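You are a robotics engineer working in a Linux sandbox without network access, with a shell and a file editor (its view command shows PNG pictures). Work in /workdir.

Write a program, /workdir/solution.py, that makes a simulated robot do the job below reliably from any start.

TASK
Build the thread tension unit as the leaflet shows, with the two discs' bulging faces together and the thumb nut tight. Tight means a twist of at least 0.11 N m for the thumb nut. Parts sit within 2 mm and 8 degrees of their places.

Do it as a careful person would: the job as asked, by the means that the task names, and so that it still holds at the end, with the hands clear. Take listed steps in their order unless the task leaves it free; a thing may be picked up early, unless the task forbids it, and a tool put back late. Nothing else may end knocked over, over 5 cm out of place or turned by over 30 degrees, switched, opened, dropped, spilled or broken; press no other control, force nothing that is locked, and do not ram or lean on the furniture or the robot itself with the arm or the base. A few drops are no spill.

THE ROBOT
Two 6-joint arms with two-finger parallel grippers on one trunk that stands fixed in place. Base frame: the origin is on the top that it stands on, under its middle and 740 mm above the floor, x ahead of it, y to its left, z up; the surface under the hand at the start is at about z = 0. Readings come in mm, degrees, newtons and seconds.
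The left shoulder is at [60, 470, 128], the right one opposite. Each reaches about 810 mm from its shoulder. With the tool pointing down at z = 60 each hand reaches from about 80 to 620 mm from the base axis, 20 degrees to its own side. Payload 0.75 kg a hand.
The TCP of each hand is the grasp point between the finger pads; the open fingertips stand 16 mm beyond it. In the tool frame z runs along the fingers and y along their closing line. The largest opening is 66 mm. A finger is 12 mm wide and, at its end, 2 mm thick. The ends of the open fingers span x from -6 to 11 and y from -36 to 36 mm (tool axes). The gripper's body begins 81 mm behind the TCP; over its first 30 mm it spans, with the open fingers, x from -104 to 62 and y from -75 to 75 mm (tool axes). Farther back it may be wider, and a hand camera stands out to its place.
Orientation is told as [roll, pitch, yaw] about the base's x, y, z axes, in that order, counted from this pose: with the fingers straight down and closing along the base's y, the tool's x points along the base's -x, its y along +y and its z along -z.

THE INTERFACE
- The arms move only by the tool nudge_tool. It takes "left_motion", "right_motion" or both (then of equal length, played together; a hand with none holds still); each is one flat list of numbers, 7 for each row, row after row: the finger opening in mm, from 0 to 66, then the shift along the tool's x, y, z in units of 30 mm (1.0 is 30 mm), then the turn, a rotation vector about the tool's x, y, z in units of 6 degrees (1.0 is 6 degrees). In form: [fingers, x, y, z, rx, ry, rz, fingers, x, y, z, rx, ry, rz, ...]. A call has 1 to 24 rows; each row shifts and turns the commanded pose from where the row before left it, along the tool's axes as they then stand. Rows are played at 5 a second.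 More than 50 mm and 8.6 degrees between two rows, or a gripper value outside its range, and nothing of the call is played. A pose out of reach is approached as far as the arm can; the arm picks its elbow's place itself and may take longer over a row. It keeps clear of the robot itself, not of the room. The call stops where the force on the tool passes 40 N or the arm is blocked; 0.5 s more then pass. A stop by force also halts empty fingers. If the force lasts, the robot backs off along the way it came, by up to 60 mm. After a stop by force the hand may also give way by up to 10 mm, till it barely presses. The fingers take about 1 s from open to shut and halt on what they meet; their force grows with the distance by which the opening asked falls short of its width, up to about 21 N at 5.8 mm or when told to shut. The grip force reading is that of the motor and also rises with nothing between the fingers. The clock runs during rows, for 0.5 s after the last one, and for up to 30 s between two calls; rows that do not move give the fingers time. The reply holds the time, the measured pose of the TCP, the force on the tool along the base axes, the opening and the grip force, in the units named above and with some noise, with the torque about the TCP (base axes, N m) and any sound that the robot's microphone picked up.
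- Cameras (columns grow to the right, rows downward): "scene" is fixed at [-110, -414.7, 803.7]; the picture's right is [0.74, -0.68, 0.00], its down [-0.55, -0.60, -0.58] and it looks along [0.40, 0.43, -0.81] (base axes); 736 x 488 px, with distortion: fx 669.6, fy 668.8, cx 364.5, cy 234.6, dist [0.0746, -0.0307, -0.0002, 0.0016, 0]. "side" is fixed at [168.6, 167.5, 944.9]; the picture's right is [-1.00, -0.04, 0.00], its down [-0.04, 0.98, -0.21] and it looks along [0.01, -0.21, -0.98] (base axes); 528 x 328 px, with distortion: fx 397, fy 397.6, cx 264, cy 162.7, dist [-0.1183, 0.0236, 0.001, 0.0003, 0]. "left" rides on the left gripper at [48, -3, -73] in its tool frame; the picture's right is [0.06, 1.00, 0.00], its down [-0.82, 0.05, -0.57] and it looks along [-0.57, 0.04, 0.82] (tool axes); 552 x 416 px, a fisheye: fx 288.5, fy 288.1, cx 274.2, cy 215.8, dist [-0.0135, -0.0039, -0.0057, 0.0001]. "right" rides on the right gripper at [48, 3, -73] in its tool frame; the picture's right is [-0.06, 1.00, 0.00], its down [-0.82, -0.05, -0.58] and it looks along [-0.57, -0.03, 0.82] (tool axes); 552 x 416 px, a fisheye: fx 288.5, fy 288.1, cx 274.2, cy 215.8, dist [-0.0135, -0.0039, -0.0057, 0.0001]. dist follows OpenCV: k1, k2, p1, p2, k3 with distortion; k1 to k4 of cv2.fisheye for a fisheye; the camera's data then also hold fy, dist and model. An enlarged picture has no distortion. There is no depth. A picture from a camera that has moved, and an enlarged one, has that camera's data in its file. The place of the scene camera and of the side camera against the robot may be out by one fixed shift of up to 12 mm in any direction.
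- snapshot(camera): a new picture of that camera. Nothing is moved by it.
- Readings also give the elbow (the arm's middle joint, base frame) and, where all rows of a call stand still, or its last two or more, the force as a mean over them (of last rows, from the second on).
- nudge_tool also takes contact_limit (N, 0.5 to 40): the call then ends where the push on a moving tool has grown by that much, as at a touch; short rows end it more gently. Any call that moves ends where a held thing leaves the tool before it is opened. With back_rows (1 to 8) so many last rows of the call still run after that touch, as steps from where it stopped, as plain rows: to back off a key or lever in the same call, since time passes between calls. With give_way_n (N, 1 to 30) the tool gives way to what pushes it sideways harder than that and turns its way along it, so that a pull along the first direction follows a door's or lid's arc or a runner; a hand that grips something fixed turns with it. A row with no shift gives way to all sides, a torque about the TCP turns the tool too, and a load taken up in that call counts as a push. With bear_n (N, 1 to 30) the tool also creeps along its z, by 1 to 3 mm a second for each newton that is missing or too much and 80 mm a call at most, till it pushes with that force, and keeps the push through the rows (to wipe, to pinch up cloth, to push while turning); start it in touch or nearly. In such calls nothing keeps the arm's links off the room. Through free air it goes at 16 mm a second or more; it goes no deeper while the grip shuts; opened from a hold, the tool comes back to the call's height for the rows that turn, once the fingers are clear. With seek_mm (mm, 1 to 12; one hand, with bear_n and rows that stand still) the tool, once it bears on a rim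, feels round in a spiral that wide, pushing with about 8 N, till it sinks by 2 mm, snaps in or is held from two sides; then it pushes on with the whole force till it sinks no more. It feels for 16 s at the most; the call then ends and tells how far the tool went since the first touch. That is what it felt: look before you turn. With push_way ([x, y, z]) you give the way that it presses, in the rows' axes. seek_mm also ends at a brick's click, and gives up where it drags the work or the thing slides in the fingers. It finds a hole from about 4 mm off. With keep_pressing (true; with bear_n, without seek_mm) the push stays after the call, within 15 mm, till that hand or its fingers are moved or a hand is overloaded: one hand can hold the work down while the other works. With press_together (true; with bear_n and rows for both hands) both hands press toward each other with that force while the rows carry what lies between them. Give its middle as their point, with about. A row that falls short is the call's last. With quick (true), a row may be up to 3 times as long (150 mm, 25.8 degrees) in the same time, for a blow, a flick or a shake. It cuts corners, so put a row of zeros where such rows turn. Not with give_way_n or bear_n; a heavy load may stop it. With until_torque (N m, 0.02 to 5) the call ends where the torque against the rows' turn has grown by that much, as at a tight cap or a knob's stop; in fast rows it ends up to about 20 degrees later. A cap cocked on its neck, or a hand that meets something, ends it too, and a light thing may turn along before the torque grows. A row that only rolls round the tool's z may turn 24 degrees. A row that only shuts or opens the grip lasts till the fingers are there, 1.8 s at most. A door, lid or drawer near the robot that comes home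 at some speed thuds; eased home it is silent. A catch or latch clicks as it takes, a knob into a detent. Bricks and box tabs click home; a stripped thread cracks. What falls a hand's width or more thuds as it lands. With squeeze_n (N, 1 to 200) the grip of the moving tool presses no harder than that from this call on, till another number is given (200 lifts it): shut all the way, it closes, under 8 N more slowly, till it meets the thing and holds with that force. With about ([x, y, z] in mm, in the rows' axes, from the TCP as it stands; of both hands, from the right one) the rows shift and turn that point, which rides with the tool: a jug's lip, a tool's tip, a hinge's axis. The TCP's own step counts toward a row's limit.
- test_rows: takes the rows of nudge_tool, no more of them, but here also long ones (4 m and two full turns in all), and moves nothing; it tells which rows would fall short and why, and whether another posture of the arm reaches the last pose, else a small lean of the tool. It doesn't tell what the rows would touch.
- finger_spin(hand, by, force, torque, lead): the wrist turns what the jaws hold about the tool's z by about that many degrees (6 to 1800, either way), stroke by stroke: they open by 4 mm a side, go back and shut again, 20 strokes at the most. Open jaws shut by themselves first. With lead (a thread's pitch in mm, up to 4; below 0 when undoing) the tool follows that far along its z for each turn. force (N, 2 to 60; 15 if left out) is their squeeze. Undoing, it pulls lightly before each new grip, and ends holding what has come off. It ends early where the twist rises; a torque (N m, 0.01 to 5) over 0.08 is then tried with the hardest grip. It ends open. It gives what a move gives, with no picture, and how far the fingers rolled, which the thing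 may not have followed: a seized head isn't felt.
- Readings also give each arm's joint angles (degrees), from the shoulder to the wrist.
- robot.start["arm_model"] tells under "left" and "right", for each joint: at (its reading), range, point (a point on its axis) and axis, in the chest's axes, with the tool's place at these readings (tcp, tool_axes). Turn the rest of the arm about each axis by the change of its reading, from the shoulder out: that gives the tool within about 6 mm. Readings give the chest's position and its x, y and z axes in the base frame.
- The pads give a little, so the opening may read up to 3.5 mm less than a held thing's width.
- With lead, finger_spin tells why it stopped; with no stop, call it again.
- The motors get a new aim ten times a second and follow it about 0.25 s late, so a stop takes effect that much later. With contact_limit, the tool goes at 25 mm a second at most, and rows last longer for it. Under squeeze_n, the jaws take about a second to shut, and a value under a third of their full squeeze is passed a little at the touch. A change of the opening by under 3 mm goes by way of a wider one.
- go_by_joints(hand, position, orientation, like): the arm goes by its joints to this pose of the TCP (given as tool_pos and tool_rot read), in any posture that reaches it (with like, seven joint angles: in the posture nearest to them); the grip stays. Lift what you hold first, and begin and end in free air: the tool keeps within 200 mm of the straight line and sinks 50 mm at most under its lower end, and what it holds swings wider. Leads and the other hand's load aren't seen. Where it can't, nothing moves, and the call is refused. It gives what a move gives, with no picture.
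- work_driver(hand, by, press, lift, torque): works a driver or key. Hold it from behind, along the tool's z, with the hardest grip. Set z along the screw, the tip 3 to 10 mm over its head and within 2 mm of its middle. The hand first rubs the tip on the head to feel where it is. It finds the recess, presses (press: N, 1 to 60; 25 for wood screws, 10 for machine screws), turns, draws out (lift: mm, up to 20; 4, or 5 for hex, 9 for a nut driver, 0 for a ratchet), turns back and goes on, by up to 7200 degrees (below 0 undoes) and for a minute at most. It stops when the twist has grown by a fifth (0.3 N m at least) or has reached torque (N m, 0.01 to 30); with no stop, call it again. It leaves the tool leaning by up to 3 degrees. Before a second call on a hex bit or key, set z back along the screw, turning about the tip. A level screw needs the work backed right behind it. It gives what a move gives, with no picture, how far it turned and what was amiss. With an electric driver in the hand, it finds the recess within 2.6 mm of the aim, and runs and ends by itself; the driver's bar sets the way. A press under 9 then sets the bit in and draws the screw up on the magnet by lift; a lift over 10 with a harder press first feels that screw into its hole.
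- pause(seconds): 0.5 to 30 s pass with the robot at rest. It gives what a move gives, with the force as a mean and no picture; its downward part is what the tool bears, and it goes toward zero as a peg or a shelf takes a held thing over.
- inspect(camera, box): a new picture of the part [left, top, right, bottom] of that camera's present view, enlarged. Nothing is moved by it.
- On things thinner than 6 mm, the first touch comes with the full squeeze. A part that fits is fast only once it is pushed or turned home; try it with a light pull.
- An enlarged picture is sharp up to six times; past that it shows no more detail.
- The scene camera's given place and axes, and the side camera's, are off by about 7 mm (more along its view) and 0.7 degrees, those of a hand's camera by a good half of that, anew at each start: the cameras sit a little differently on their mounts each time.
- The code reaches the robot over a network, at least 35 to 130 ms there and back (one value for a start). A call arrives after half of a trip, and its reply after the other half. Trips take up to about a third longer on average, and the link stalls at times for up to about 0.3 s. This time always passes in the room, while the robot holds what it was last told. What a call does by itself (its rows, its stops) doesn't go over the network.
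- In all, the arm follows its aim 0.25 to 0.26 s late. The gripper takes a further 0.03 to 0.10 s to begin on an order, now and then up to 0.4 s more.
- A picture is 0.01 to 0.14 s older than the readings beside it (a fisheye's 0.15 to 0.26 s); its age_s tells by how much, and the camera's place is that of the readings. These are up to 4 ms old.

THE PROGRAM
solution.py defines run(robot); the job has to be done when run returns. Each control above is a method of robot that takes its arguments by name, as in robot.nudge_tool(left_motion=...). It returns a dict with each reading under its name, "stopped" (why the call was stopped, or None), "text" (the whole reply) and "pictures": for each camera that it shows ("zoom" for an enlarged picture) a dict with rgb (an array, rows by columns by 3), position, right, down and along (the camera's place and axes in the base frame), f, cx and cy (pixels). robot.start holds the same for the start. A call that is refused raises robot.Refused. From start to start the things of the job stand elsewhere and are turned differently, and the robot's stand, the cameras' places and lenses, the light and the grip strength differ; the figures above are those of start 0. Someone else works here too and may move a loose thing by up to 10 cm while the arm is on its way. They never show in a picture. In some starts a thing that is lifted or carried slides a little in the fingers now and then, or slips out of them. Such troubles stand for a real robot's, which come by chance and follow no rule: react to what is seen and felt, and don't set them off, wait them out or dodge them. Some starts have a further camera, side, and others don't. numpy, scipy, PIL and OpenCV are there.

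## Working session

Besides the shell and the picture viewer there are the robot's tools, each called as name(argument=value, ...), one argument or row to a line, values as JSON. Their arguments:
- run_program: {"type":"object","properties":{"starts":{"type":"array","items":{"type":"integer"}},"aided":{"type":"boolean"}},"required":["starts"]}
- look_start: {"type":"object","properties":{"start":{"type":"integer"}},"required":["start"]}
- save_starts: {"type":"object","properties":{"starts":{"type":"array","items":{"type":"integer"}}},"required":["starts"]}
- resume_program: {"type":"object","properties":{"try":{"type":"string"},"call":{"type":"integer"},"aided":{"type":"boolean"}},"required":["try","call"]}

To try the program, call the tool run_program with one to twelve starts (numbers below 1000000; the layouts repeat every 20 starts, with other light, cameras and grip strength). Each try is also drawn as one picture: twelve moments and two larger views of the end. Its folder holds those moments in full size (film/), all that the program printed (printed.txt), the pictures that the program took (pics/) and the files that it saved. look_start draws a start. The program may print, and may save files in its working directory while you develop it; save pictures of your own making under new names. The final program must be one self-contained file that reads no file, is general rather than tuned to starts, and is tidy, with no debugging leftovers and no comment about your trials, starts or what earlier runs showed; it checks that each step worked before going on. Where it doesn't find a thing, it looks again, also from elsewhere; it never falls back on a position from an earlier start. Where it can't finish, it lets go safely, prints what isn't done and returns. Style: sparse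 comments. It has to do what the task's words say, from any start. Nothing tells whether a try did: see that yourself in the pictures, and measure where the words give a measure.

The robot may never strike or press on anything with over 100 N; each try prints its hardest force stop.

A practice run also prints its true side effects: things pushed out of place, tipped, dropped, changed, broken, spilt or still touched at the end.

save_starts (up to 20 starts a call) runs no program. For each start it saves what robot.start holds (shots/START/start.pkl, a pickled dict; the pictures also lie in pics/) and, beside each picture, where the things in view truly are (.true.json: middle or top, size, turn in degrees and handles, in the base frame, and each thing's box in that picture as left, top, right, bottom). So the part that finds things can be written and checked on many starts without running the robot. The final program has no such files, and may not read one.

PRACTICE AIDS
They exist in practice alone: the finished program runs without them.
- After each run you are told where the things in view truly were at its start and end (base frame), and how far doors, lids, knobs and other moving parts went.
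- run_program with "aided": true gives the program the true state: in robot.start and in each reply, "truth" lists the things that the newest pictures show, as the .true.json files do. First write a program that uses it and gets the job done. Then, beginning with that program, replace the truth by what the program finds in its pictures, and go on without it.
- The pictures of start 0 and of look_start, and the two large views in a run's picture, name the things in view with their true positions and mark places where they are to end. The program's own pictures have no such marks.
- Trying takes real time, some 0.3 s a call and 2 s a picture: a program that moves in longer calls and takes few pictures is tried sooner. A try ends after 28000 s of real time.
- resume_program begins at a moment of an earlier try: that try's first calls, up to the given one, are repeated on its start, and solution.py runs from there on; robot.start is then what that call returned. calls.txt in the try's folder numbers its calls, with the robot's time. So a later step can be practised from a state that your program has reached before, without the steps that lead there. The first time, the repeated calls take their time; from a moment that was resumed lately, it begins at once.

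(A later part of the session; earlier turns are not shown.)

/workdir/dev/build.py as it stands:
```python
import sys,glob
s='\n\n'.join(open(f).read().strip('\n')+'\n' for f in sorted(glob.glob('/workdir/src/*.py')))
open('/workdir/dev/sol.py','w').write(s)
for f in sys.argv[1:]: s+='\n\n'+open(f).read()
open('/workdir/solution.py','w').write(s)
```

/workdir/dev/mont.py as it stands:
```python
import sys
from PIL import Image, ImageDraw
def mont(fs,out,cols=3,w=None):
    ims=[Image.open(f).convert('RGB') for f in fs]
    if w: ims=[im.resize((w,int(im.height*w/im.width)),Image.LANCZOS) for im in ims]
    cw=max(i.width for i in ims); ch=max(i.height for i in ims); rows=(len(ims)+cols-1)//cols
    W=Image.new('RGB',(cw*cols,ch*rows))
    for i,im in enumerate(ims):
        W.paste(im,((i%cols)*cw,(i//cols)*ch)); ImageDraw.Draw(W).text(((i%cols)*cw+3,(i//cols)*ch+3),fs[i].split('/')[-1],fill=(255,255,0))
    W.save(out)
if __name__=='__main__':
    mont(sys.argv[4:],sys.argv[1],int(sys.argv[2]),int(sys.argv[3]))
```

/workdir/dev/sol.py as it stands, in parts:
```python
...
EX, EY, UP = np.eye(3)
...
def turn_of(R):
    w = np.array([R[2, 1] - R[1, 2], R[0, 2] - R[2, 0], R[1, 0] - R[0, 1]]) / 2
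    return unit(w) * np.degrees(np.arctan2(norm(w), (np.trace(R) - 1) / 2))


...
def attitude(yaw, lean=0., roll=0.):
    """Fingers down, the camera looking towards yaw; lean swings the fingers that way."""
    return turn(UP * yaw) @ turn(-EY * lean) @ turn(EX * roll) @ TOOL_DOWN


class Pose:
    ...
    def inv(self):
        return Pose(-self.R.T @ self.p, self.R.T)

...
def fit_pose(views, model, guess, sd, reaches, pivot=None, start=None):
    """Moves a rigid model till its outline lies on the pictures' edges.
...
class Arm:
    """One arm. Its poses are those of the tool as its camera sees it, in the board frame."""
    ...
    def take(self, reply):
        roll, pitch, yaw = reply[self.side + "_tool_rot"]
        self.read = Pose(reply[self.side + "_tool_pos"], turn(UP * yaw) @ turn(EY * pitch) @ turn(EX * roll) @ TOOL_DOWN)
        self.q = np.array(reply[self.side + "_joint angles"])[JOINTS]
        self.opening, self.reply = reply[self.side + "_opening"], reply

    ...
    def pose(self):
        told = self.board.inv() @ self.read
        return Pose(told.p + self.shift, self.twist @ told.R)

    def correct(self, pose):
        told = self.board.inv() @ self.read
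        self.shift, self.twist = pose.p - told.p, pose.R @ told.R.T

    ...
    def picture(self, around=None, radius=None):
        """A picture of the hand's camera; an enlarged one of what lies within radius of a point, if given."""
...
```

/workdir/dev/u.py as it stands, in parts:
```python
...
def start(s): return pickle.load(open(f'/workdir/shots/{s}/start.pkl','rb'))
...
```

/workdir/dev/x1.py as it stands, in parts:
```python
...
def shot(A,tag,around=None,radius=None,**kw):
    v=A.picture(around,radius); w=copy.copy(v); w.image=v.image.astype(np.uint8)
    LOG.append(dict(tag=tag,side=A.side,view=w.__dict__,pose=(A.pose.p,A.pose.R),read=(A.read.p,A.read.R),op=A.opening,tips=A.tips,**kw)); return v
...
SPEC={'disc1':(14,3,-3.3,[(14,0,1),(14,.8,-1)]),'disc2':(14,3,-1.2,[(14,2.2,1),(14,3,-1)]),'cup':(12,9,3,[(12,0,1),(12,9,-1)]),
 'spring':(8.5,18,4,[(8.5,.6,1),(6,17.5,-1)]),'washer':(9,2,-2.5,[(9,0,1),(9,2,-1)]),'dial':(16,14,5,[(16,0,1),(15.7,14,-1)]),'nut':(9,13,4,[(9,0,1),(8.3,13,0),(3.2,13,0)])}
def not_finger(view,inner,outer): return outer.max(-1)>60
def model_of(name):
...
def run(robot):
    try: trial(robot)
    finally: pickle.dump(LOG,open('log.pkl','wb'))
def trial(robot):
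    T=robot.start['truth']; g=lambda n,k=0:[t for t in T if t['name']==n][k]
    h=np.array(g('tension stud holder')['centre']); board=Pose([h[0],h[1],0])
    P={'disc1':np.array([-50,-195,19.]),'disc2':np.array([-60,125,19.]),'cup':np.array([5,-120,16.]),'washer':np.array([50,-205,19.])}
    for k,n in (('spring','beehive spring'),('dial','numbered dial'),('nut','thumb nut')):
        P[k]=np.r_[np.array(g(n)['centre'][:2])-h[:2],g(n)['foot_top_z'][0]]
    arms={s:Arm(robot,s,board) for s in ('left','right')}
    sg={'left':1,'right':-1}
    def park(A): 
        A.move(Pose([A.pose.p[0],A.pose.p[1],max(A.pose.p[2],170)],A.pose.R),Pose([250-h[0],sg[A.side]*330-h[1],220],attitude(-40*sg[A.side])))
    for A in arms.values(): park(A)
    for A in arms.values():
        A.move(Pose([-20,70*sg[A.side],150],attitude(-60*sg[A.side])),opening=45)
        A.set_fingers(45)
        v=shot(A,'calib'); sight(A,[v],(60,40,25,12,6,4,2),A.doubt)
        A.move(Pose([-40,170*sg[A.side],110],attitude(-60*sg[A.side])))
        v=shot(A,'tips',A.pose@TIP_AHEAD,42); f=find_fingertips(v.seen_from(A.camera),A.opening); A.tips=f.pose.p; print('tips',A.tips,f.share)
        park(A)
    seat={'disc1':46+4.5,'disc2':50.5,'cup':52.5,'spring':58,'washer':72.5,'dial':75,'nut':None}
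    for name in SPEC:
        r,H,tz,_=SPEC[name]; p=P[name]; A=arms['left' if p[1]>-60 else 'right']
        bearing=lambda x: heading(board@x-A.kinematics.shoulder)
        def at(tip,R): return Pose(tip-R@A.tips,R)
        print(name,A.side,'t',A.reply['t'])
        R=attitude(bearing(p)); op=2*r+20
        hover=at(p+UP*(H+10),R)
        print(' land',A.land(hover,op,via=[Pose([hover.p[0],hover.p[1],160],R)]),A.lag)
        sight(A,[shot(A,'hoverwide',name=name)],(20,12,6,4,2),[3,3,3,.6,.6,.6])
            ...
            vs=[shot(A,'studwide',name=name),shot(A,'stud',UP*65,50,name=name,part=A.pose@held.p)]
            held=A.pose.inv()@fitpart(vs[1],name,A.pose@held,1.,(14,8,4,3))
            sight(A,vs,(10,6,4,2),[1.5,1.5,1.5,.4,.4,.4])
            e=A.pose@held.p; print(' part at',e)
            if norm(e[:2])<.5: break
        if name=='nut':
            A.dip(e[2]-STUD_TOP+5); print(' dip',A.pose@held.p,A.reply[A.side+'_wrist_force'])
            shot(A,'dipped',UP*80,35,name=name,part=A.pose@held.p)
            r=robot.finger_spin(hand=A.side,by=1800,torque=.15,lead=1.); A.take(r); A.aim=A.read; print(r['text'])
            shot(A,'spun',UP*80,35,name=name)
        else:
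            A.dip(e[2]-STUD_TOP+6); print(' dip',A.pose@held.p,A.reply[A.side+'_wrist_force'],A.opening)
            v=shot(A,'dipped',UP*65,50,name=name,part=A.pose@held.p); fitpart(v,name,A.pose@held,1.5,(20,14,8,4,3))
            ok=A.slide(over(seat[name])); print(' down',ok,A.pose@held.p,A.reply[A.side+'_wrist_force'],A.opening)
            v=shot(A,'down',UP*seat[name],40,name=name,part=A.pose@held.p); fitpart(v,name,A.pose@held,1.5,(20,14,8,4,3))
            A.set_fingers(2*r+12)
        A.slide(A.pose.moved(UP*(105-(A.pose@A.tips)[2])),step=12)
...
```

View /workdir/runs/009_start0/film.png

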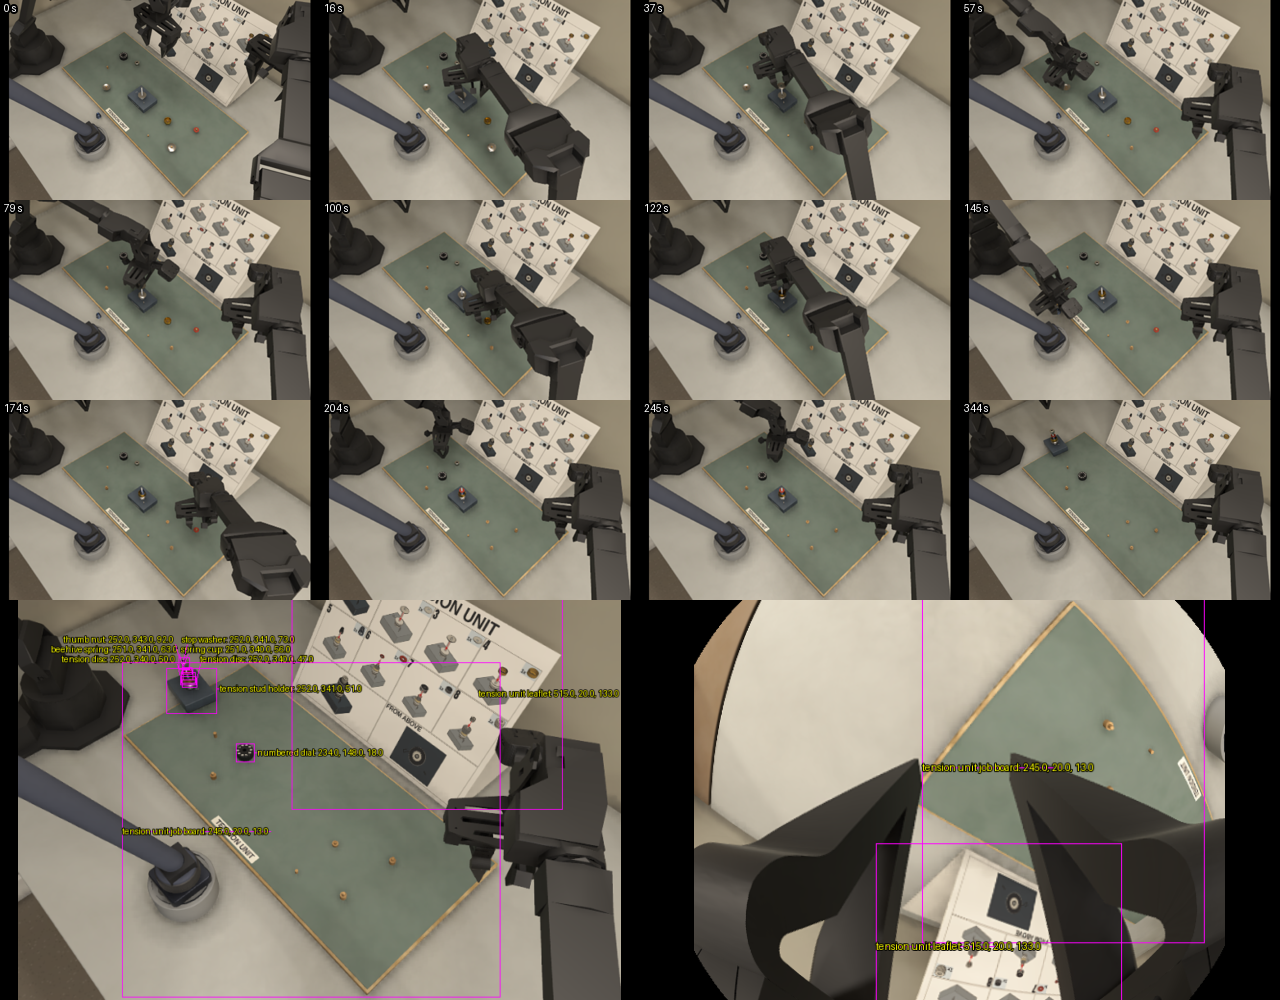

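```bash
cd /workdir
tail -32 runs/009_start0/printed.txt | head -8 | cut -c1-300; tail -12 runs/009_start0/calls.txt; ls runs/009_start0/pics/*.png | wc -l; ls runs/009_start0/pics/*.png | tail -32 | xargs -n1 basename | tr '\n' ' '; python3 dev/mont.py v/a.png 6 300 $(ls runs/009_start0/pics/*_zoom.png | sed -n '3,38p')
```

```text
right_grip_force: 0.1
right_joint angles: [35.0, -24.1, 0.0, 113.8, 1.4, 90.8, -7.5]
right_elbow: [4.1, -509.1, 425.9]
chest position: [0.0, -0.1, 128.0]
chest axes: [[1.0, 0.0, 0.0], [0.0, 1.0, 0.0], [0.0, 0.0, 1.0]]
fingers rolled: 250.0
strokes: 5
Traceback (most recent call last):
211 256.0 s inspect
212 258.1 s nudge_tool
213 258.2 s snapshot
214 258.3 s inspect
215 260.7 s nudge_tool
216 260.8 s inspect
217 335.2 s finger_spin
218 335.3 s inspect
219 336.7 s nudge_tool
220 336.9 s inspect
221 342.3 s nudge_tool
222 344.0 s nudge_tool
119
190_zoom.png 193_left.png 194_zoom.png 197_zoom.png 199_zoom.png 201_zoom.png 204_left.png 206_left.png 207_zoom.png 209_left.png 210_zoom.png 212_zoom.png 214_zoom.png 218_zoom.png 220_zoom.png 222_left.png 223_zoom.png 225_zoom.png 227_zoom.png 230_zoom.png 232_left.png 234_left.png 235_zoom.png 237_left.png 238_zoom.png 240_left.png 241_zoom.png 244_left.png 245_zoom.png 247_zoom.png 250_zoom.png 252_zoom.png 
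```

View /workdir/v/a.png

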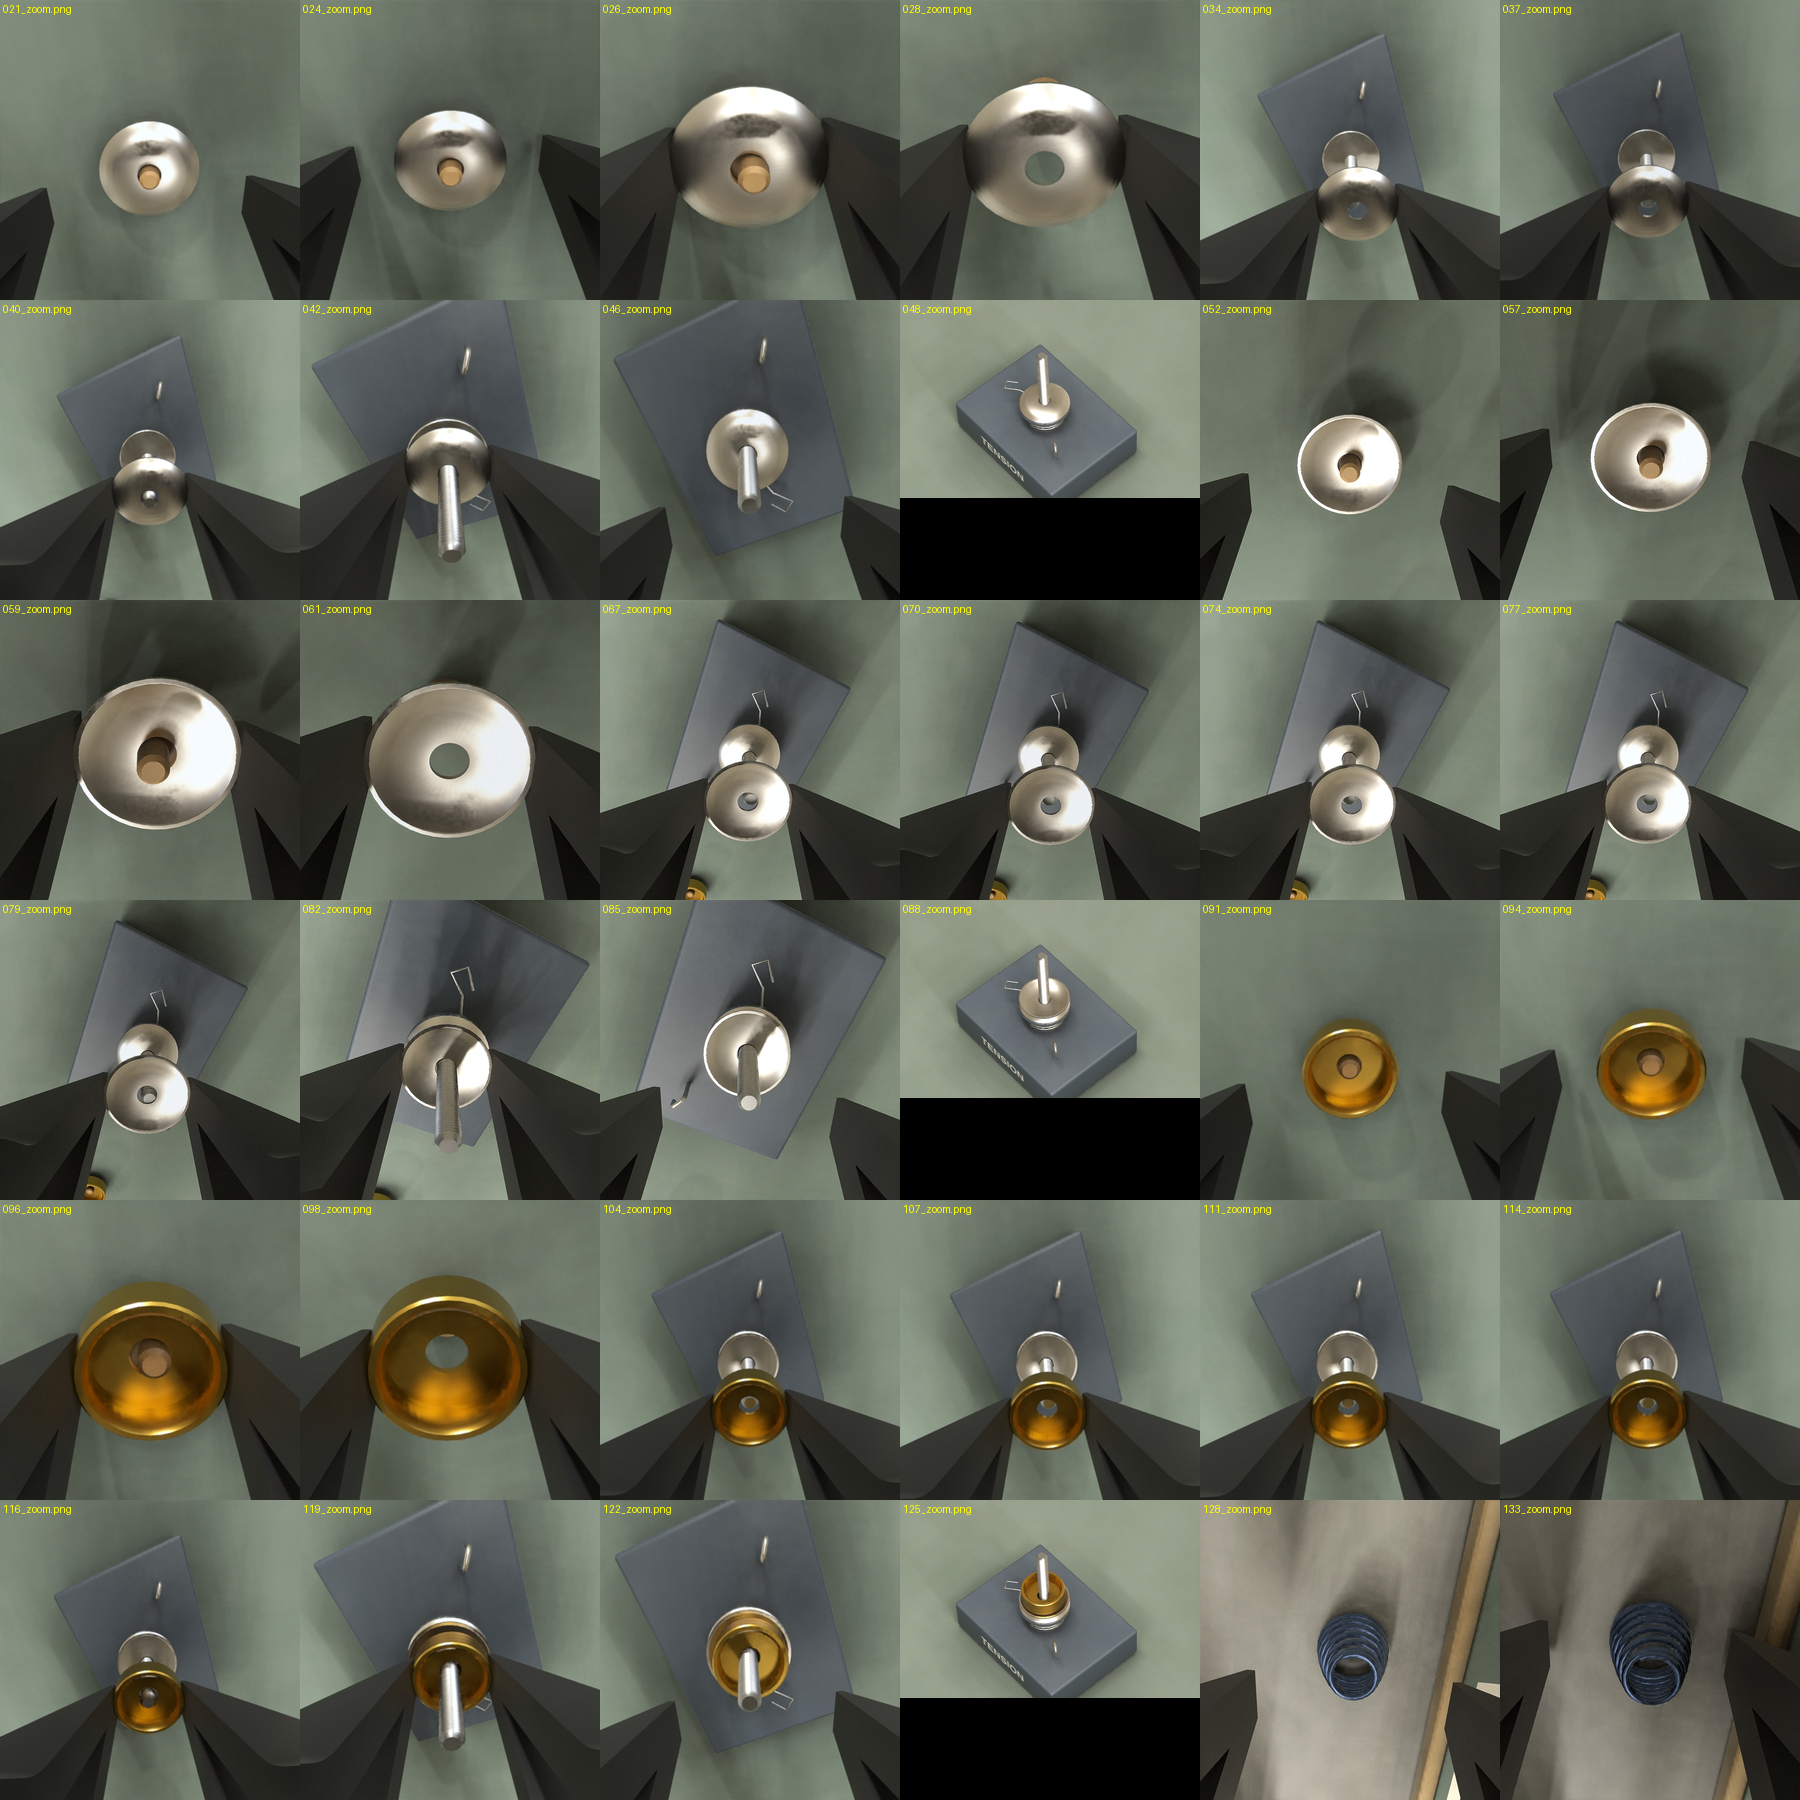

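```bash
cd /workdir; cd runs/009_start0/pics; python3 /workdir/dev/mont.py /workdir/v/a.png 6 260 135_zoom.png 137_zoom.png 153_zoom.png 155_zoom.png 158_zoom.png 161_zoom.png $(ls *_zoom.png | awk -F_ '$1>=163 && $1<=190' | sed -n '1p;2p;5p;6p;8p;9p') 223_zoom.png 227_zoom.png 230_zoom.png 245_zoom.png 247_zoom.png 250_zoom.png 2>&1 | tail -1; ls *_zoom.png | awk -F_ '$1>=128' | tr '\n' ' '; head -c 600 250_zoom.json; grep -n "finger_spin\|rolled\|stop" ../printed.txt | head
```

```text
FileNotFoundError: [Errno 2] No such file or directory: '137_zoom.png'
128_zoom.png 133_zoom.png 135_zoom.png 138_zoom.png 143_zoom.png 147_zoom.png 150_zoom.png 153_zoom.png 155_zoom.png 158_zoom.png 161_zoom.png 163_zoom.png 167_zoom.png 170_zoom.png 172_zoom.png 175_zoom.png 180_zoom.png 182_zoom.png 185_zoom.png 188_zoom.png 190_zoom.png 194_zoom.png 197_zoom.png 199_zoom.png 201_zoom.png 207_zoom.png 210_zoom.png 212_zoom.png 214_zoom.png 218_zoom.png 220_zoom.png 223_zoom.png 225_zoom.png 227_zoom.png 230_zoom.png 235_zoom.png 238_zoom.png 241_zoom.png 245_zoom.png 247_zoom.png 250_zoom.png 252_zoom.png {"position": [261.3, -8.2, 175.2], "right": [-0.5769, -0.8142, -0.0653], "down": [-0.6793, 0.4339, 0.5919], "along": [-0.4535, 0.3858, -0.8034], "f": 766.1, "cx": 281.3, "cy": 422.7, "age_s": 0.221}232:fingers rolled: 250.0
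245:    raise Trouble("the %s arm was stopped: %s" % (self.side, self.reply["stopped"]))
246:<run_path>.Trouble: the left arm was stopped: stopped in row 4 (left hand): the held thing left the tool; the commanded pose is now the measured one
```

```bash
cd /workdir; cd runs/009_start0/pics; python3 /workdir/dev/mont.py /workdir/v/a.png 6 260 $(for n in 135 138 153 155 158 161 167 172 180 182 185 188 225 227 230 245 247 250; do echo ${n}_zoom.png; done); sed -n 228,234p ../printed.txt
```

```text
right_joint angles: [35.0, -24.1, 0.0, 113.8, 1.4, 90.8, -7.5]
right_elbow: [4.1, -509.1, 425.9]
chest position: [0.0, -0.1, 128.0]
chest axes: [[1.0, 0.0, 0.0], [0.0, 1.0, 0.0], [0.0, 0.0, 1.0]]
fingers rolled: 250.0
strokes: 5
Traceback (most recent call last):
```

View /workdir/v/a.png

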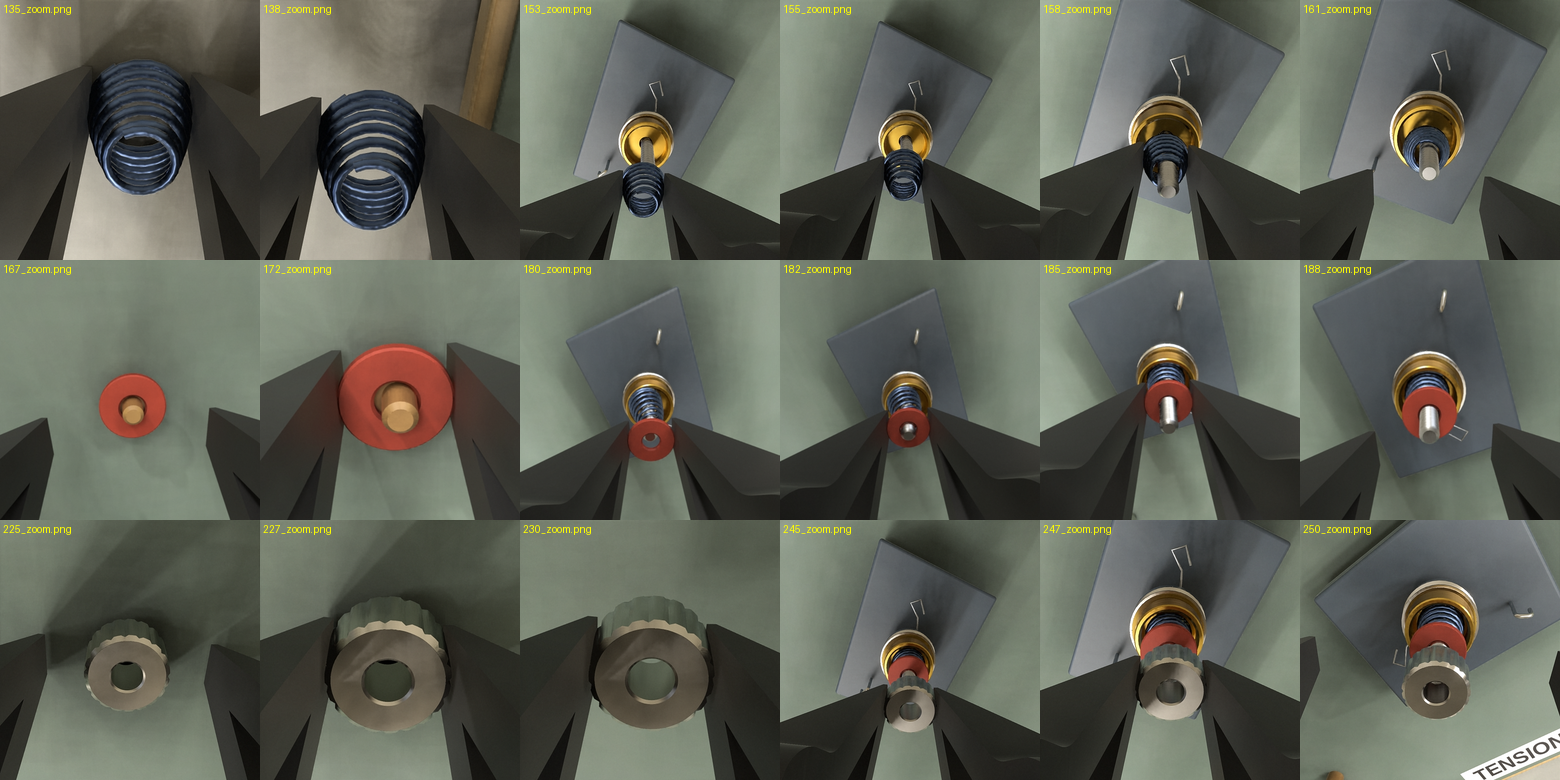

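```bash
cd /workdir; awk '$2>196 && $2<208' runs/009_start0/calls.txt; python3 - <<'E'
s=open('dev/x1.py').read()
s=s.replace("w=copy.copy(v); w.image=v.image.astype(np.uint8)","w=copy.copy(v); w.image=v.image.astype(np.uint8); w.pose=(v.pose.p,v.pose.R)")
s=s.replace("    T=robot.start['truth'];","    now=robot.pause(seconds=.5); T=robot.snapshot(camera='scene')['truth']; robot.start=pickle.load(open('/workdir/shots/0/start.pkl','rb'));")
s=s.replace("    sg={'left'","    for A in arms.values(): A.take(now); A.aim=A.read\n    P['dial']=np.array([14,128,11.]); P['nut']=np.array([94,141,11.])\n    sg={'left'")
s=s.replace("    for A in arms.values(): park(A)\n    for A in arms.values():\n","    park(arms['left'])\n    for A in [arms['left']]:\n")
s=s.replace("for name in SPEC:","for name in ('dial','nut'):")
s=s.replace("def not_finger(view,inner,outer): return outer.max(-1)>60","def not_finger(view,inner,outer): return outer.max(-1)>60")
a=s.index("            r=robot.finger_spin"); b=s.index("        else:\n            A.dip")
s=s[:a]+"            return\n"+s[b:]
open('dev/x2.py','w').write(s)
E
python3 dev/build.py dev/x2.py
```

```text
161 197.5 s nudge_tool
162 197.6 s inspect
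163 201.1 s nudge_tool
164 201.2 s inspect
165 204.4 s nudge_tool
166 204.5 s snapshot
167 204.7 s inspect
168 207.1 s nudge_tool
```

resume_program(
  try="runs/009_start0",
  call=165,
  aided=true,
)

```text
start 0: the program ran to its end; ended at 265 s after 51 calls; force stops 0; side effects: tension nut is still touched; picture: runs/010_start0/film.png
truly, at the start (base frame, mm): tension disc middle [170.0, -175.0, 21.0], turned -90.0 degrees; tension disc middle [160.0, 145.0, 21.0], turned -90.0 degrees; spring cup middle [225.0, -100.0, 21.0], turned -90.0 degrees; beehive spring middle [74.0, 76.0, 9.0], turned -148.0 degrees; stop washer middle [270.0, -185.0, 20.0], turned -90.0 degrees; numbered dial middle [299.0, 223.0, 18.0], turned 26.0 degrees; thumb nut middle [314.0, 161.0, 18.0], turned 36.0 degrees; tension stud holder middle [220.0, 20.0, 51.0], turned -90.0 degrees; tension unit job board middle [245.0, 20.0, 13.0], turned -90.0 degrees; tension unit leaflet middle [515.0, 20.0, 133.0], turned -90.0 degrees
truly, at the end (base frame, mm): tension disc middle [220.0, 20.0, 47.0], turned -96.0 degrees; tension disc middle [220.0, 20.0, 50.0], turned -86.0 degrees; spring cup middle [220.0, 19.0, 56.0], turned -86.0 degrees; beehive spring middle [220.0, 19.0, 63.0], turned -130.0 degrees; stop washer middle [220.0, 20.0, 73.0], turned -72.0 degrees; numbered dial middle [220.0, 20.0, 73.0], turned 40.0 degrees; thumb nut middle [220.0, 21.0, 95.0], turned 16.0 degrees; tension stud holder middle [220.0, 20.0, 51.0], turned -90.0 degrees; tension unit job board middle [245.0, 20.0, 13.0], turned -90.0 degrees; tension unit leaflet middle [515.0, 20.0, 133.0], turned -90.0 degrees
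-0.09 -0.05]
  sight left share 0.34 n 73 d [1.09 0.32 0.03] [-0.01 -0.11  0.34] sd [0.97 2.89 1.68 0.2  0.36 0.3 ]
  tips [ 3.86  1.03 18.03] 0.8846153846153846
  part dial share 0.59 d [-0.07  1.25  0.48] [ 0.01  0.02 -0.  ] [0.08 0.21 0.37]
 land [ 0.24 -0.29  0.31]
  part dial share 0.50 d [-0.03  0.14 -0.01] [-0.01  0.06 -0.  ] [0.11 0.23 0.33]
  part in tool [0.58 0.03 5.31]
 shut 31.2 20.6 [-0.1  0.8 -1.3]
 lift [-0.5  1.4 -0.7] 31.2
  part dial share 0.67 d [ 0.54 -0.76  0.62] [0.61 0.36 0.08] [0.06 0.07 0.12]
 land [-0.78  0.49 -1.59] [-0.16 -0.22  0.16  0.2  -0.19 -0.01] 31.2
  sight left share 0.47 n 106 d [-0.66  0.06 -0.47] [-0.    0.29 -0.52] sd [0.38 0.4  0.52 0.1  0.17 0.15]
 land [-0.04  0.35  0.14]
  part dial share 0.71 d [-0.12  0.26 -1.2 ] [ 0.06 -0.09 -9.12] [0.08 0.13 0.21]
  sight left share 0.47 n 170 d [-0.53 -0.47 -0.28] [ 0.06 -0.09  0.08] sd [0.19 0.13 0.19 0.08 0.11 0.1 ]
 part at [-0.61  0.1  91.16]
 land [ 0.01 -0.16 -0.23]
  part dial share 0.64 d [-0.05  0.02  0.03] [ 0.23  0.08 -9.04] [0.11 0.14 0.24]
  sight left share 0.48 n 175 d [0.13 0.15 0.19] [-0.03 -0.07 -0.04] sd [0.19 0.13 0.19 0.08 0.1  0.09]
 part at [ 0.09  0.01 92.49]
 dip [-0.06  1.89 84.28] [-2.1, 3.7, 1.5] 31.2
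  part dial share 0.78 d [ 0.12 -0.23 -0.36] [ 1.34  0.43 -8.81] [0.09 0.12 0.21]
 down True [ 0.26 -0.07 76.31] [4.4, -11.4, 0.8] 31.2
  part dial share 0.81 d [ 0.14 -0.23 -0.37] [ 0.46  0.11 -9.19] [0.08 0.11 0.18]
nut left t 245.8
 land [ 0.29 -0.46  0.84] [-0.1  -0.21  0.23 -0.04 -0.21 -0.18]
  sight left share 0.31 n 45 d [1.89 0.   1.73] [-0.29 -0.15  0.32] sd [2.11 3.   2.29 0.45 0.58 0.41]
  tips [ 3.56  1.09 18.64] 0.8933333333333333
  part nut share 0.61 d [ 0.13 -0.45  0.02] [0.05 0.18 0.  ] [0.09 0.12 0.23]
 land [ 0.86 -0.1   0.45]
  part nut share 0.48 d [0.07 0.05 0.63] [-0.03  0.25  0.  ] [0.15 0.17 0.26]
  part in tool [ 0.68 -0.62  3.8 ]
 shut 17.2 21.4 [-0.3  0.5 -0.5]
 lift [-1.4  1.  -0.5] 17.2
  part nut share 0.25 d [ 0.24 -0.26  0.62] [0.15 0.57 0.19] [0.18 0.13 0.29]
 land [-0.17  0.1  -0.92] [-0.11 -0.25  0.04  0.24  0.04 -0.01] 17.2
  sight left share 0.46 n 104 d [-1.44  0.41 -1.33] [ 0.25  0.37 -0.36] sd [0.35 0.38 0.4  0.1  0.14 0.16]
 land [-0.11  0.72 -0.95]
  part nut share 0.46 d [ 0.65  0.1  -0.09] [  0.2    0.62 -19.55] [0.13 0.22 0.33]
  sight left share 0.45 n 162 d [-0.46 -0.5  -0.23] [ 0.02 -0.13 -0.04] sd [0.19 0.14 0.19 0.08 0.11 0.1 ]
 part at [ 0.16  0.34 91.24]
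 dip [ 0.1   0.5  87.39] [-2.1, 7.5, 2.1]
```

```bash
cd /workdir; ls runs
```

```text
002_start3
003_start3
004_start0
004_start7
005_start3
006_start3
007_start3
008_start3
009_start0
010_start0
```

```bash
cd /workdir; tail -3 runs/010_start0/calls.txt; cat > dev/x3.py <<'E'
import pickle,time
np.set_printoptions(precision=2, suppress=True, linewidth=200)
def run(robot):
    def show(r):
        print({k:v for k,v in r.items() if not k.startswith(('right','chest','text','pictures','truth','left_elbow'))})
        print('   TEXT',[l for l in r['text'].split('\n') if not l.startswith(('right','chest','left','t:'))])
        T=robot.snapshot(camera='left')['truth']
        print('   ',[(t['name'][-6:],t['centre'],t['yaw'],t['tilt']) for t in T if t['name'] in('thumb nut','numbered dial','tension stud holder')])
    show(robot.pause(seconds=.5))
    for k in range(4):
        show(robot.finger_spin(hand='left',by=720,lead=1.))
        robot.inspect(camera='left',box=[190,100,360,270])
E
python3 dev/build.py dev/x3.py
```

```text
214 263.1 s inspect
215 265.2 s nudge_tool
216 265.3 s inspect
```

resume_program(
  try="runs/010_start0",
  call=215,
  aided=true,
)

```text
start 0: the program ran to its end; ended at 545 s after 14 calls; force stops 0; side effects: none; picture: runs/011_start0/film.png
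truly, at the start (base frame, mm): tension disc middle [170.0, -175.0, 21.0], turned -90.0 degrees; tension disc middle [160.0, 145.0, 21.0], turned -90.0 degrees; spring cup middle [225.0, -100.0, 21.0], turned -90.0 degrees; beehive spring middle [74.0, 76.0, 9.0], turned -148.0 degrees; stop washer middle [270.0, -185.0, 20.0], turned -90.0 degrees; numbered dial middle [299.0, 223.0, 18.0], turned 26.0 degrees; thumb nut middle [314.0, 161.0, 18.0], turned 36.0 degrees; tension stud holder middle [220.0, 20.0, 51.0], turned -90.0 degrees; tension unit job board middle [245.0, 20.0, 13.0], turned -90.0 degrees; tension unit leaflet middle [515.0, 20.0, 133.0], turned -90.0 degrees
truly, at the end (base frame, mm): tension disc middle [220.0, 21.0, 48.0], turned -97.0 degrees; tension disc middle [220.0, 21.0, 50.0], turned -86.0 degrees; spring cup middle [220.0, 20.0, 56.0], turned -86.0 degrees; stop washer middle [220.0, 21.0, 73.0], turned -73.0 degrees; numbered dial middle [220.0, 21.0, 73.0], turned 39.0 degrees; thumb nut middle [220.0, 21.0, 88.0], turned 163.0 degrees; tension stud holder middle [220.0, 21.0, 51.0], turned -90.0 degrees; tension unit job board middle [245.0, 20.0, 13.0], turned -90.0 degrees; tension unit leaflet middle [515.0, 20.0, 133.0], turned -90.0 degrees
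 'left_torque': [0.19, 0.08, 0.0], 'left_opening': 17.2, 'left_grip_force': 21.6, 'left_joint angles': [70.5, 27.7, 0.0, 73.8, -1.5, 80.9, 0.2]}
   TEXT []
    [('d dial', [220.0, 19.0, 73.0], 40.0, 0), ('mb nut', [220.0, 21.0, 95.0], 16.0, 1), ('holder', [220.0, 20.0, 51.0], -90.0, 0)]
{'stopped': None, 't': 326.7, 'left_tool_pos': [223.7, 24.5, 104.6], 'left_tool_rot': [-3.6, -1.6, 140.4], 'left_wrist_force': [1.2, -3.4, 3.0], 'left_mean force': [0.71, -2.89, 3.28], 'left_torque': [0.27, -0.02, 0.02], 'left_opening': 65.9, 'left_grip_force': 0.2, 'left_joint angles': [70.8, 27.7, 0.0, 74.3, -2.3, 81.2, -148.5], 'fingers rolled': 253.0, 'strokes': 4}
   TEXT ['fingers rolled: 253.0', 'strokes: 4']
    [('d dial', [221.0, 19.0, 73.0], 40.0, 0), ('mb nut', [220.0, 20.0, 92.0], 120.0, 0), ('holder', [220.0, 20.0, 51.0], -90.0, 0)]
{'stopped': None, 't': 399.8, 'left_tool_pos': [223.7, 24.9, 97.0], 'left_tool_rot': [-4.7, -0.8, 142.3], 'left_wrist_force': [1.7, -4.5, 1.7], 'left_mean force': [2.01, -5.85, 2.46], 'left_torque': [0.15, 0.07, 0.0], 'left_opening': 65.9, 'left_grip_force': 0.1, 'left_joint angles': [71.3, 28.0, 0.0, 75.3, -3.6, 80.0, -145.8], 'fingers rolled': 312.0, 'strokes': 4}
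   TEXT ['fingers rolled: 312.0', 'strokes: 4']
    [('d dial', [220.0, 20.0, 73.0], 40.0, 0), ('mb nut', [220.0, 20.0, 91.0], 173.0, 0), ('holder', [220.0, 20.0, 51.0], -90.0, 0)]
{'stopped': None, 't': 468.0, 'left_tool_pos': [223.4, 24.7, 99.2], 'left_tool_rot': [-4.6, -1.9, 134.8], 'left_wrist_force': [-1.3, 5.3, -2.3], 'left_mean force': [-1.77, 5.76, -2.0], 'left_torque': [-0.22, -0.06, 0.03], 'left_opening': 48.0, 'left_grip_force': 0.1, 'left_joint angles': [71.3, 28.2, 0.0, 74.5, -3.4, 81.0, -153.5], 'fingers rolled': 431.0, 'strokes': 7}
   TEXT ['fingers rolled: 431.0', 'strokes: 7']
    [('d dial', [220.0, 21.0, 73.0], 40.0, 0), ('mb nut', [220.0, 21.0, 90.0], 104.0, 0), ('holder', [220.0, 21.0, 51.0], -90.0, 0)]
{'stopped': None, 't': 544.8, 'left_tool_pos': [221.6, 27.8, 100.6], 'left_tool_rot': [-4.6, -2.7, 128.4], 'left_wrist_force': [0.5, -2.1, -0.5], 'left_mean force': [1.11, -3.85, 0.23], 'left_torque': [-0.19, -0.07, 0.04], 'left_opening': 65.9, 'left_grip_force': 0.0, 'left_joint angles': [71.4, 27.7, 0.0, 75.1, -3.4, 81.2, -159.8], 'fingers rolled': 661.0, 'strokes': 6}
   TEXT ['fingers rolled: 661.0', 'strokes: 6']
    [('d dial', [220.0, 21.0, 73.0], 39.0, 0), ('mb nut', [220.0, 21.0, 88.0], 163.0, 0), ('holder', [220.0, 21.0, 51.0], -90.0, 0)]
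```

```bash
cd /workdir; cat runs/011_start0/printed.txt | cut -c1-600; python3 dev/mont.py v/a.png 4 300 $(ls runs/011_start0/pics/*_zoom.png | tail -4)
```

```text
{'stopped': None, 't': 266.3, 'left_tool_pos': [224.3, 21.0, 106.4], 'left_tool_rot': [1.5, 2.4, -70.5], 'left_wrist_force': [-0.5, 3.0, 2.4], 'left_mean force': [-1.15, 3.78, 2.68], 'left_torque': [0.19, 0.08, 0.0], 'left_opening': 17.2, 'left_grip_force': 21.6, 'left_joint angles': [70.5, 27.7, 0.0, 73.8, -1.5, 80.9, 0.2]}
   TEXT []
    [('d dial', [220.0, 19.0, 73.0], 40.0, 0), ('mb nut', [220.0, 21.0, 95.0], 16.0, 1), ('holder', [220.0, 20.0, 51.0], -90.0, 0)]
{'stopped': None, 't': 326.7, 'left_tool_pos': [223.7, 24.5, 104.6], 'left_tool_rot': [-3.6, -1.6, 140.4], 'left_wrist_force': [1.2, -3.4, 3.0], 'left_mean force': [0.71, -2.89, 3.28], 'left_torque': [0.27, -0.02, 0.02], 'left_opening': 65.9, 'left_grip_force': 0.2, 'left_joint angles': [70.8, 27.7, 0.0, 74.3, -2.3, 81.2, -148.5], 'fingers rolled': 253.0, 'strokes': 4}
   TEXT ['fingers rolled: 253.0', 'strokes: 4']
    [('d dial', [221.0, 19.0, 73.0], 40.0, 0), ('mb nut', [220.0, 20.0, 92.0], 120.0, 0), ('holder', [220.0, 20.0, 51.0], -90.0, 0)]
{'stopped': None, 't': 399.8, 'left_tool_pos': [223.7, 24.9, 97.0], 'left_tool_rot': [-4.7, -0.8, 142.3], 'left_wrist_force': [1.7, -4.5, 1.7], 'left_mean force': [2.01, -5.85, 2.46], 'left_torque': [0.15, 0.07, 0.0], 'left_opening': 65.9, 'left_grip_force': 0.1, 'left_joint angles': [71.3, 28.0, 0.0, 75.3, -3.6, 80.0, -145.8], 'fingers rolled': 312.0, 'strokes': 4}
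   TEXT ['fingers rolled: 312.0', 'strokes: 4']
    [('d dial', [220.0, 20.0, 73.0], 40.0, 0), ('mb nut', [220.0, 20.0, 91.0], 173.0, 0), ('holder', [220.0, 20.0, 51.0], -90.0, 0)]
{'stopped': None, 't': 468.0, 'left_tool_pos': [223.4, 24.7, 99.2], 'left_tool_rot': [-4.6, -1.9, 134.8], 'left_wrist_force': [-1.3, 5.3, -2.3], 'left_mean force': [-1.77, 5.76, -2.0], 'left_torque': [-0.22, -0.06, 0.03], 'left_opening': 48.0, 'left_grip_force': 0.1, 'left_joint angles': [71.3, 28.2, 0.0, 74.5, -3.4, 81.0, -153.5], 'fingers rolled': 431.0, 'strokes': 7}
   TEXT ['fingers rolled: 431.0', 'strokes: 7']
    [('d dial', [220.0, 21.0, 73.0], 40.0, 0), ('mb nut', [220.0, 21.0, 90.0], 104.0, 0), ('holder', [220.0, 21.0, 51.0], -90.0, 0)]
{'stopped': None, 't': 544.8, 'left_tool_pos': [221.6, 27.8, 100.6], 'left_tool_rot': [-4.6, -2.7, 128.4], 'left_wrist_force': [0.5, -2.1, -0.5], 'left_mean force': [1.11, -3.85, 0.23], 'left_torque': [-0.19, -0.07, 0.04], 'left_opening': 65.9, 'left_grip_force': 0.0, 'left_joint angles': [71.4, 27.7, 0.0, 75.1, -3.4, 81.2, -159.8], 'fingers rolled': 661.0, 'strokes': 6}
   TEXT ['fingers rolled: 661.0', 'strokes: 6']
    [('d dial', [220.0, 21.0, 73.0], 39.0, 0), ('mb nut', [220.0, 21.0, 88.0], 163.0, 0), ('holder', [220.0, 21.0, 51.0], -90.0, 0)]
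```

```bash
cd /workdir
cat > dev/xh.py <<'E'
import pickle
np.set_printoptions(precision=2, suppress=True, linewidth=200)
LOG=[]
def shot(A,tag,around=None,radius=None,**kw):
    v=A.picture(around,radius); w=copy.copy(v); w.image=v.image.astype(np.uint8); w.pose=(v.pose.p,v.pose.R)
    LOG.append(dict(tag=tag,side=A.side,view=w.__dict__,pose=(A.pose.p,A.pose.R),read=(A.read.p,A.read.R),op=A.opening,tips=A.tips,**kw)); return v
def sight(A,views,reaches,sd):
    f=fit_pose(views,board_outline,Pose(),sd,reaches,pivot=A.pose.p); old=A.pose
    A.correct(f.pose.inv()@A.pose)
    print('  sight',A.side,'share %.2f n %d'%(f.share,f.count),'shift',A.shift,turn_of(A.twist),'sd',f.sd); return f
def run(robot):
    try: trial(robot)
    finally: pickle.dump(LOG,open('log.pkl','wb'))
E
cat > dev/x4.py <<'E'
def trial(robot):
    now=robot.pause(seconds=.5); robot.start=pickle.load(open('/workdir/shots/0/start.pkl','rb'))
    board=Pose([220,20,0]); A=Arm(robot,'left',board); A.take(now); A.aim=A.read; A.tips=np.array([3.84,1.01,18.]); A.opening_aim=0.
    A.correct(Pose(np.array([0,0,91.5])-attitude(-70.5)@A.tips,attitude(-70.5)))
    def look(first=False):
        sight(A,[shot(A,'w')],(40,25,12,6,4,2) if first else (25,12,6,4,2),[4,4,4,1.5,1.5,1.5])
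        sight(A,[shot(A,'w'),shot(A,'z',UP*65,55)],(10,6,4,2),[2,2,2,.5,.5,.5]); print('   R',A.read.R[:2,:2].ravel(),'tips at',A.pose@A.tips,'tilt',A.pose.R[:2,2]*57.3)
    def tr():
        T=robot.snapshot(camera='left')['truth']
        print('   ',[(t['name'][-3:],t['centre'],t['yaw'],t['tilt']) for t in T if t['name'] in('thumb nut','numbered dial','tension stud holder')])
    def roll(by,step,opening,pre=0,drop=0,**kw):
        n=int(np.ceil(abs(by)/step)); rows=[opening,0,0,drop/30,0,0,0]+[opening,0,0,0,0,0,0]*pre+[opening,0,0,0,0,0,by/n/6]*n+[opening,0,0,0,0,0,0]*(0 if kw else 1)
        q=A.q[5]; r=robot.nudge_tool(left_motion=[float(x) for x in rows],**kw); A.take(r)
        print('roll',by,'->%.1f'%(q-A.q[5]),'t',r['t'],'p',A.read.p,'F',r['left_wrist_force'],'T',r['left_torque'],'op',A.opening,r['stopped']); return r
    look(True)
    roll(130,22,0); tr(); roll(0.01,22,28,pre=2); look(); roll(-130,22,28); look(); roll(-130,22,28); look()
    for k in range(14):
        r=roll(260,22,0,pre=3,drop=.7,until_torque=.09); tr()
        if r['stopped']: break
        roll(130-A.q[5] and -(130-A.q[5]),22,28,pre=2)
    for k in range(10):
        roll(2,2,0,pre=0); print('     mean',robot.pause(seconds=.5)['left_torque'])
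    tr(); shot(A,'end',UP*85,30)
E
python3 dev/build.py dev/xh.py dev/x4.py
```

```text
(no output)
```

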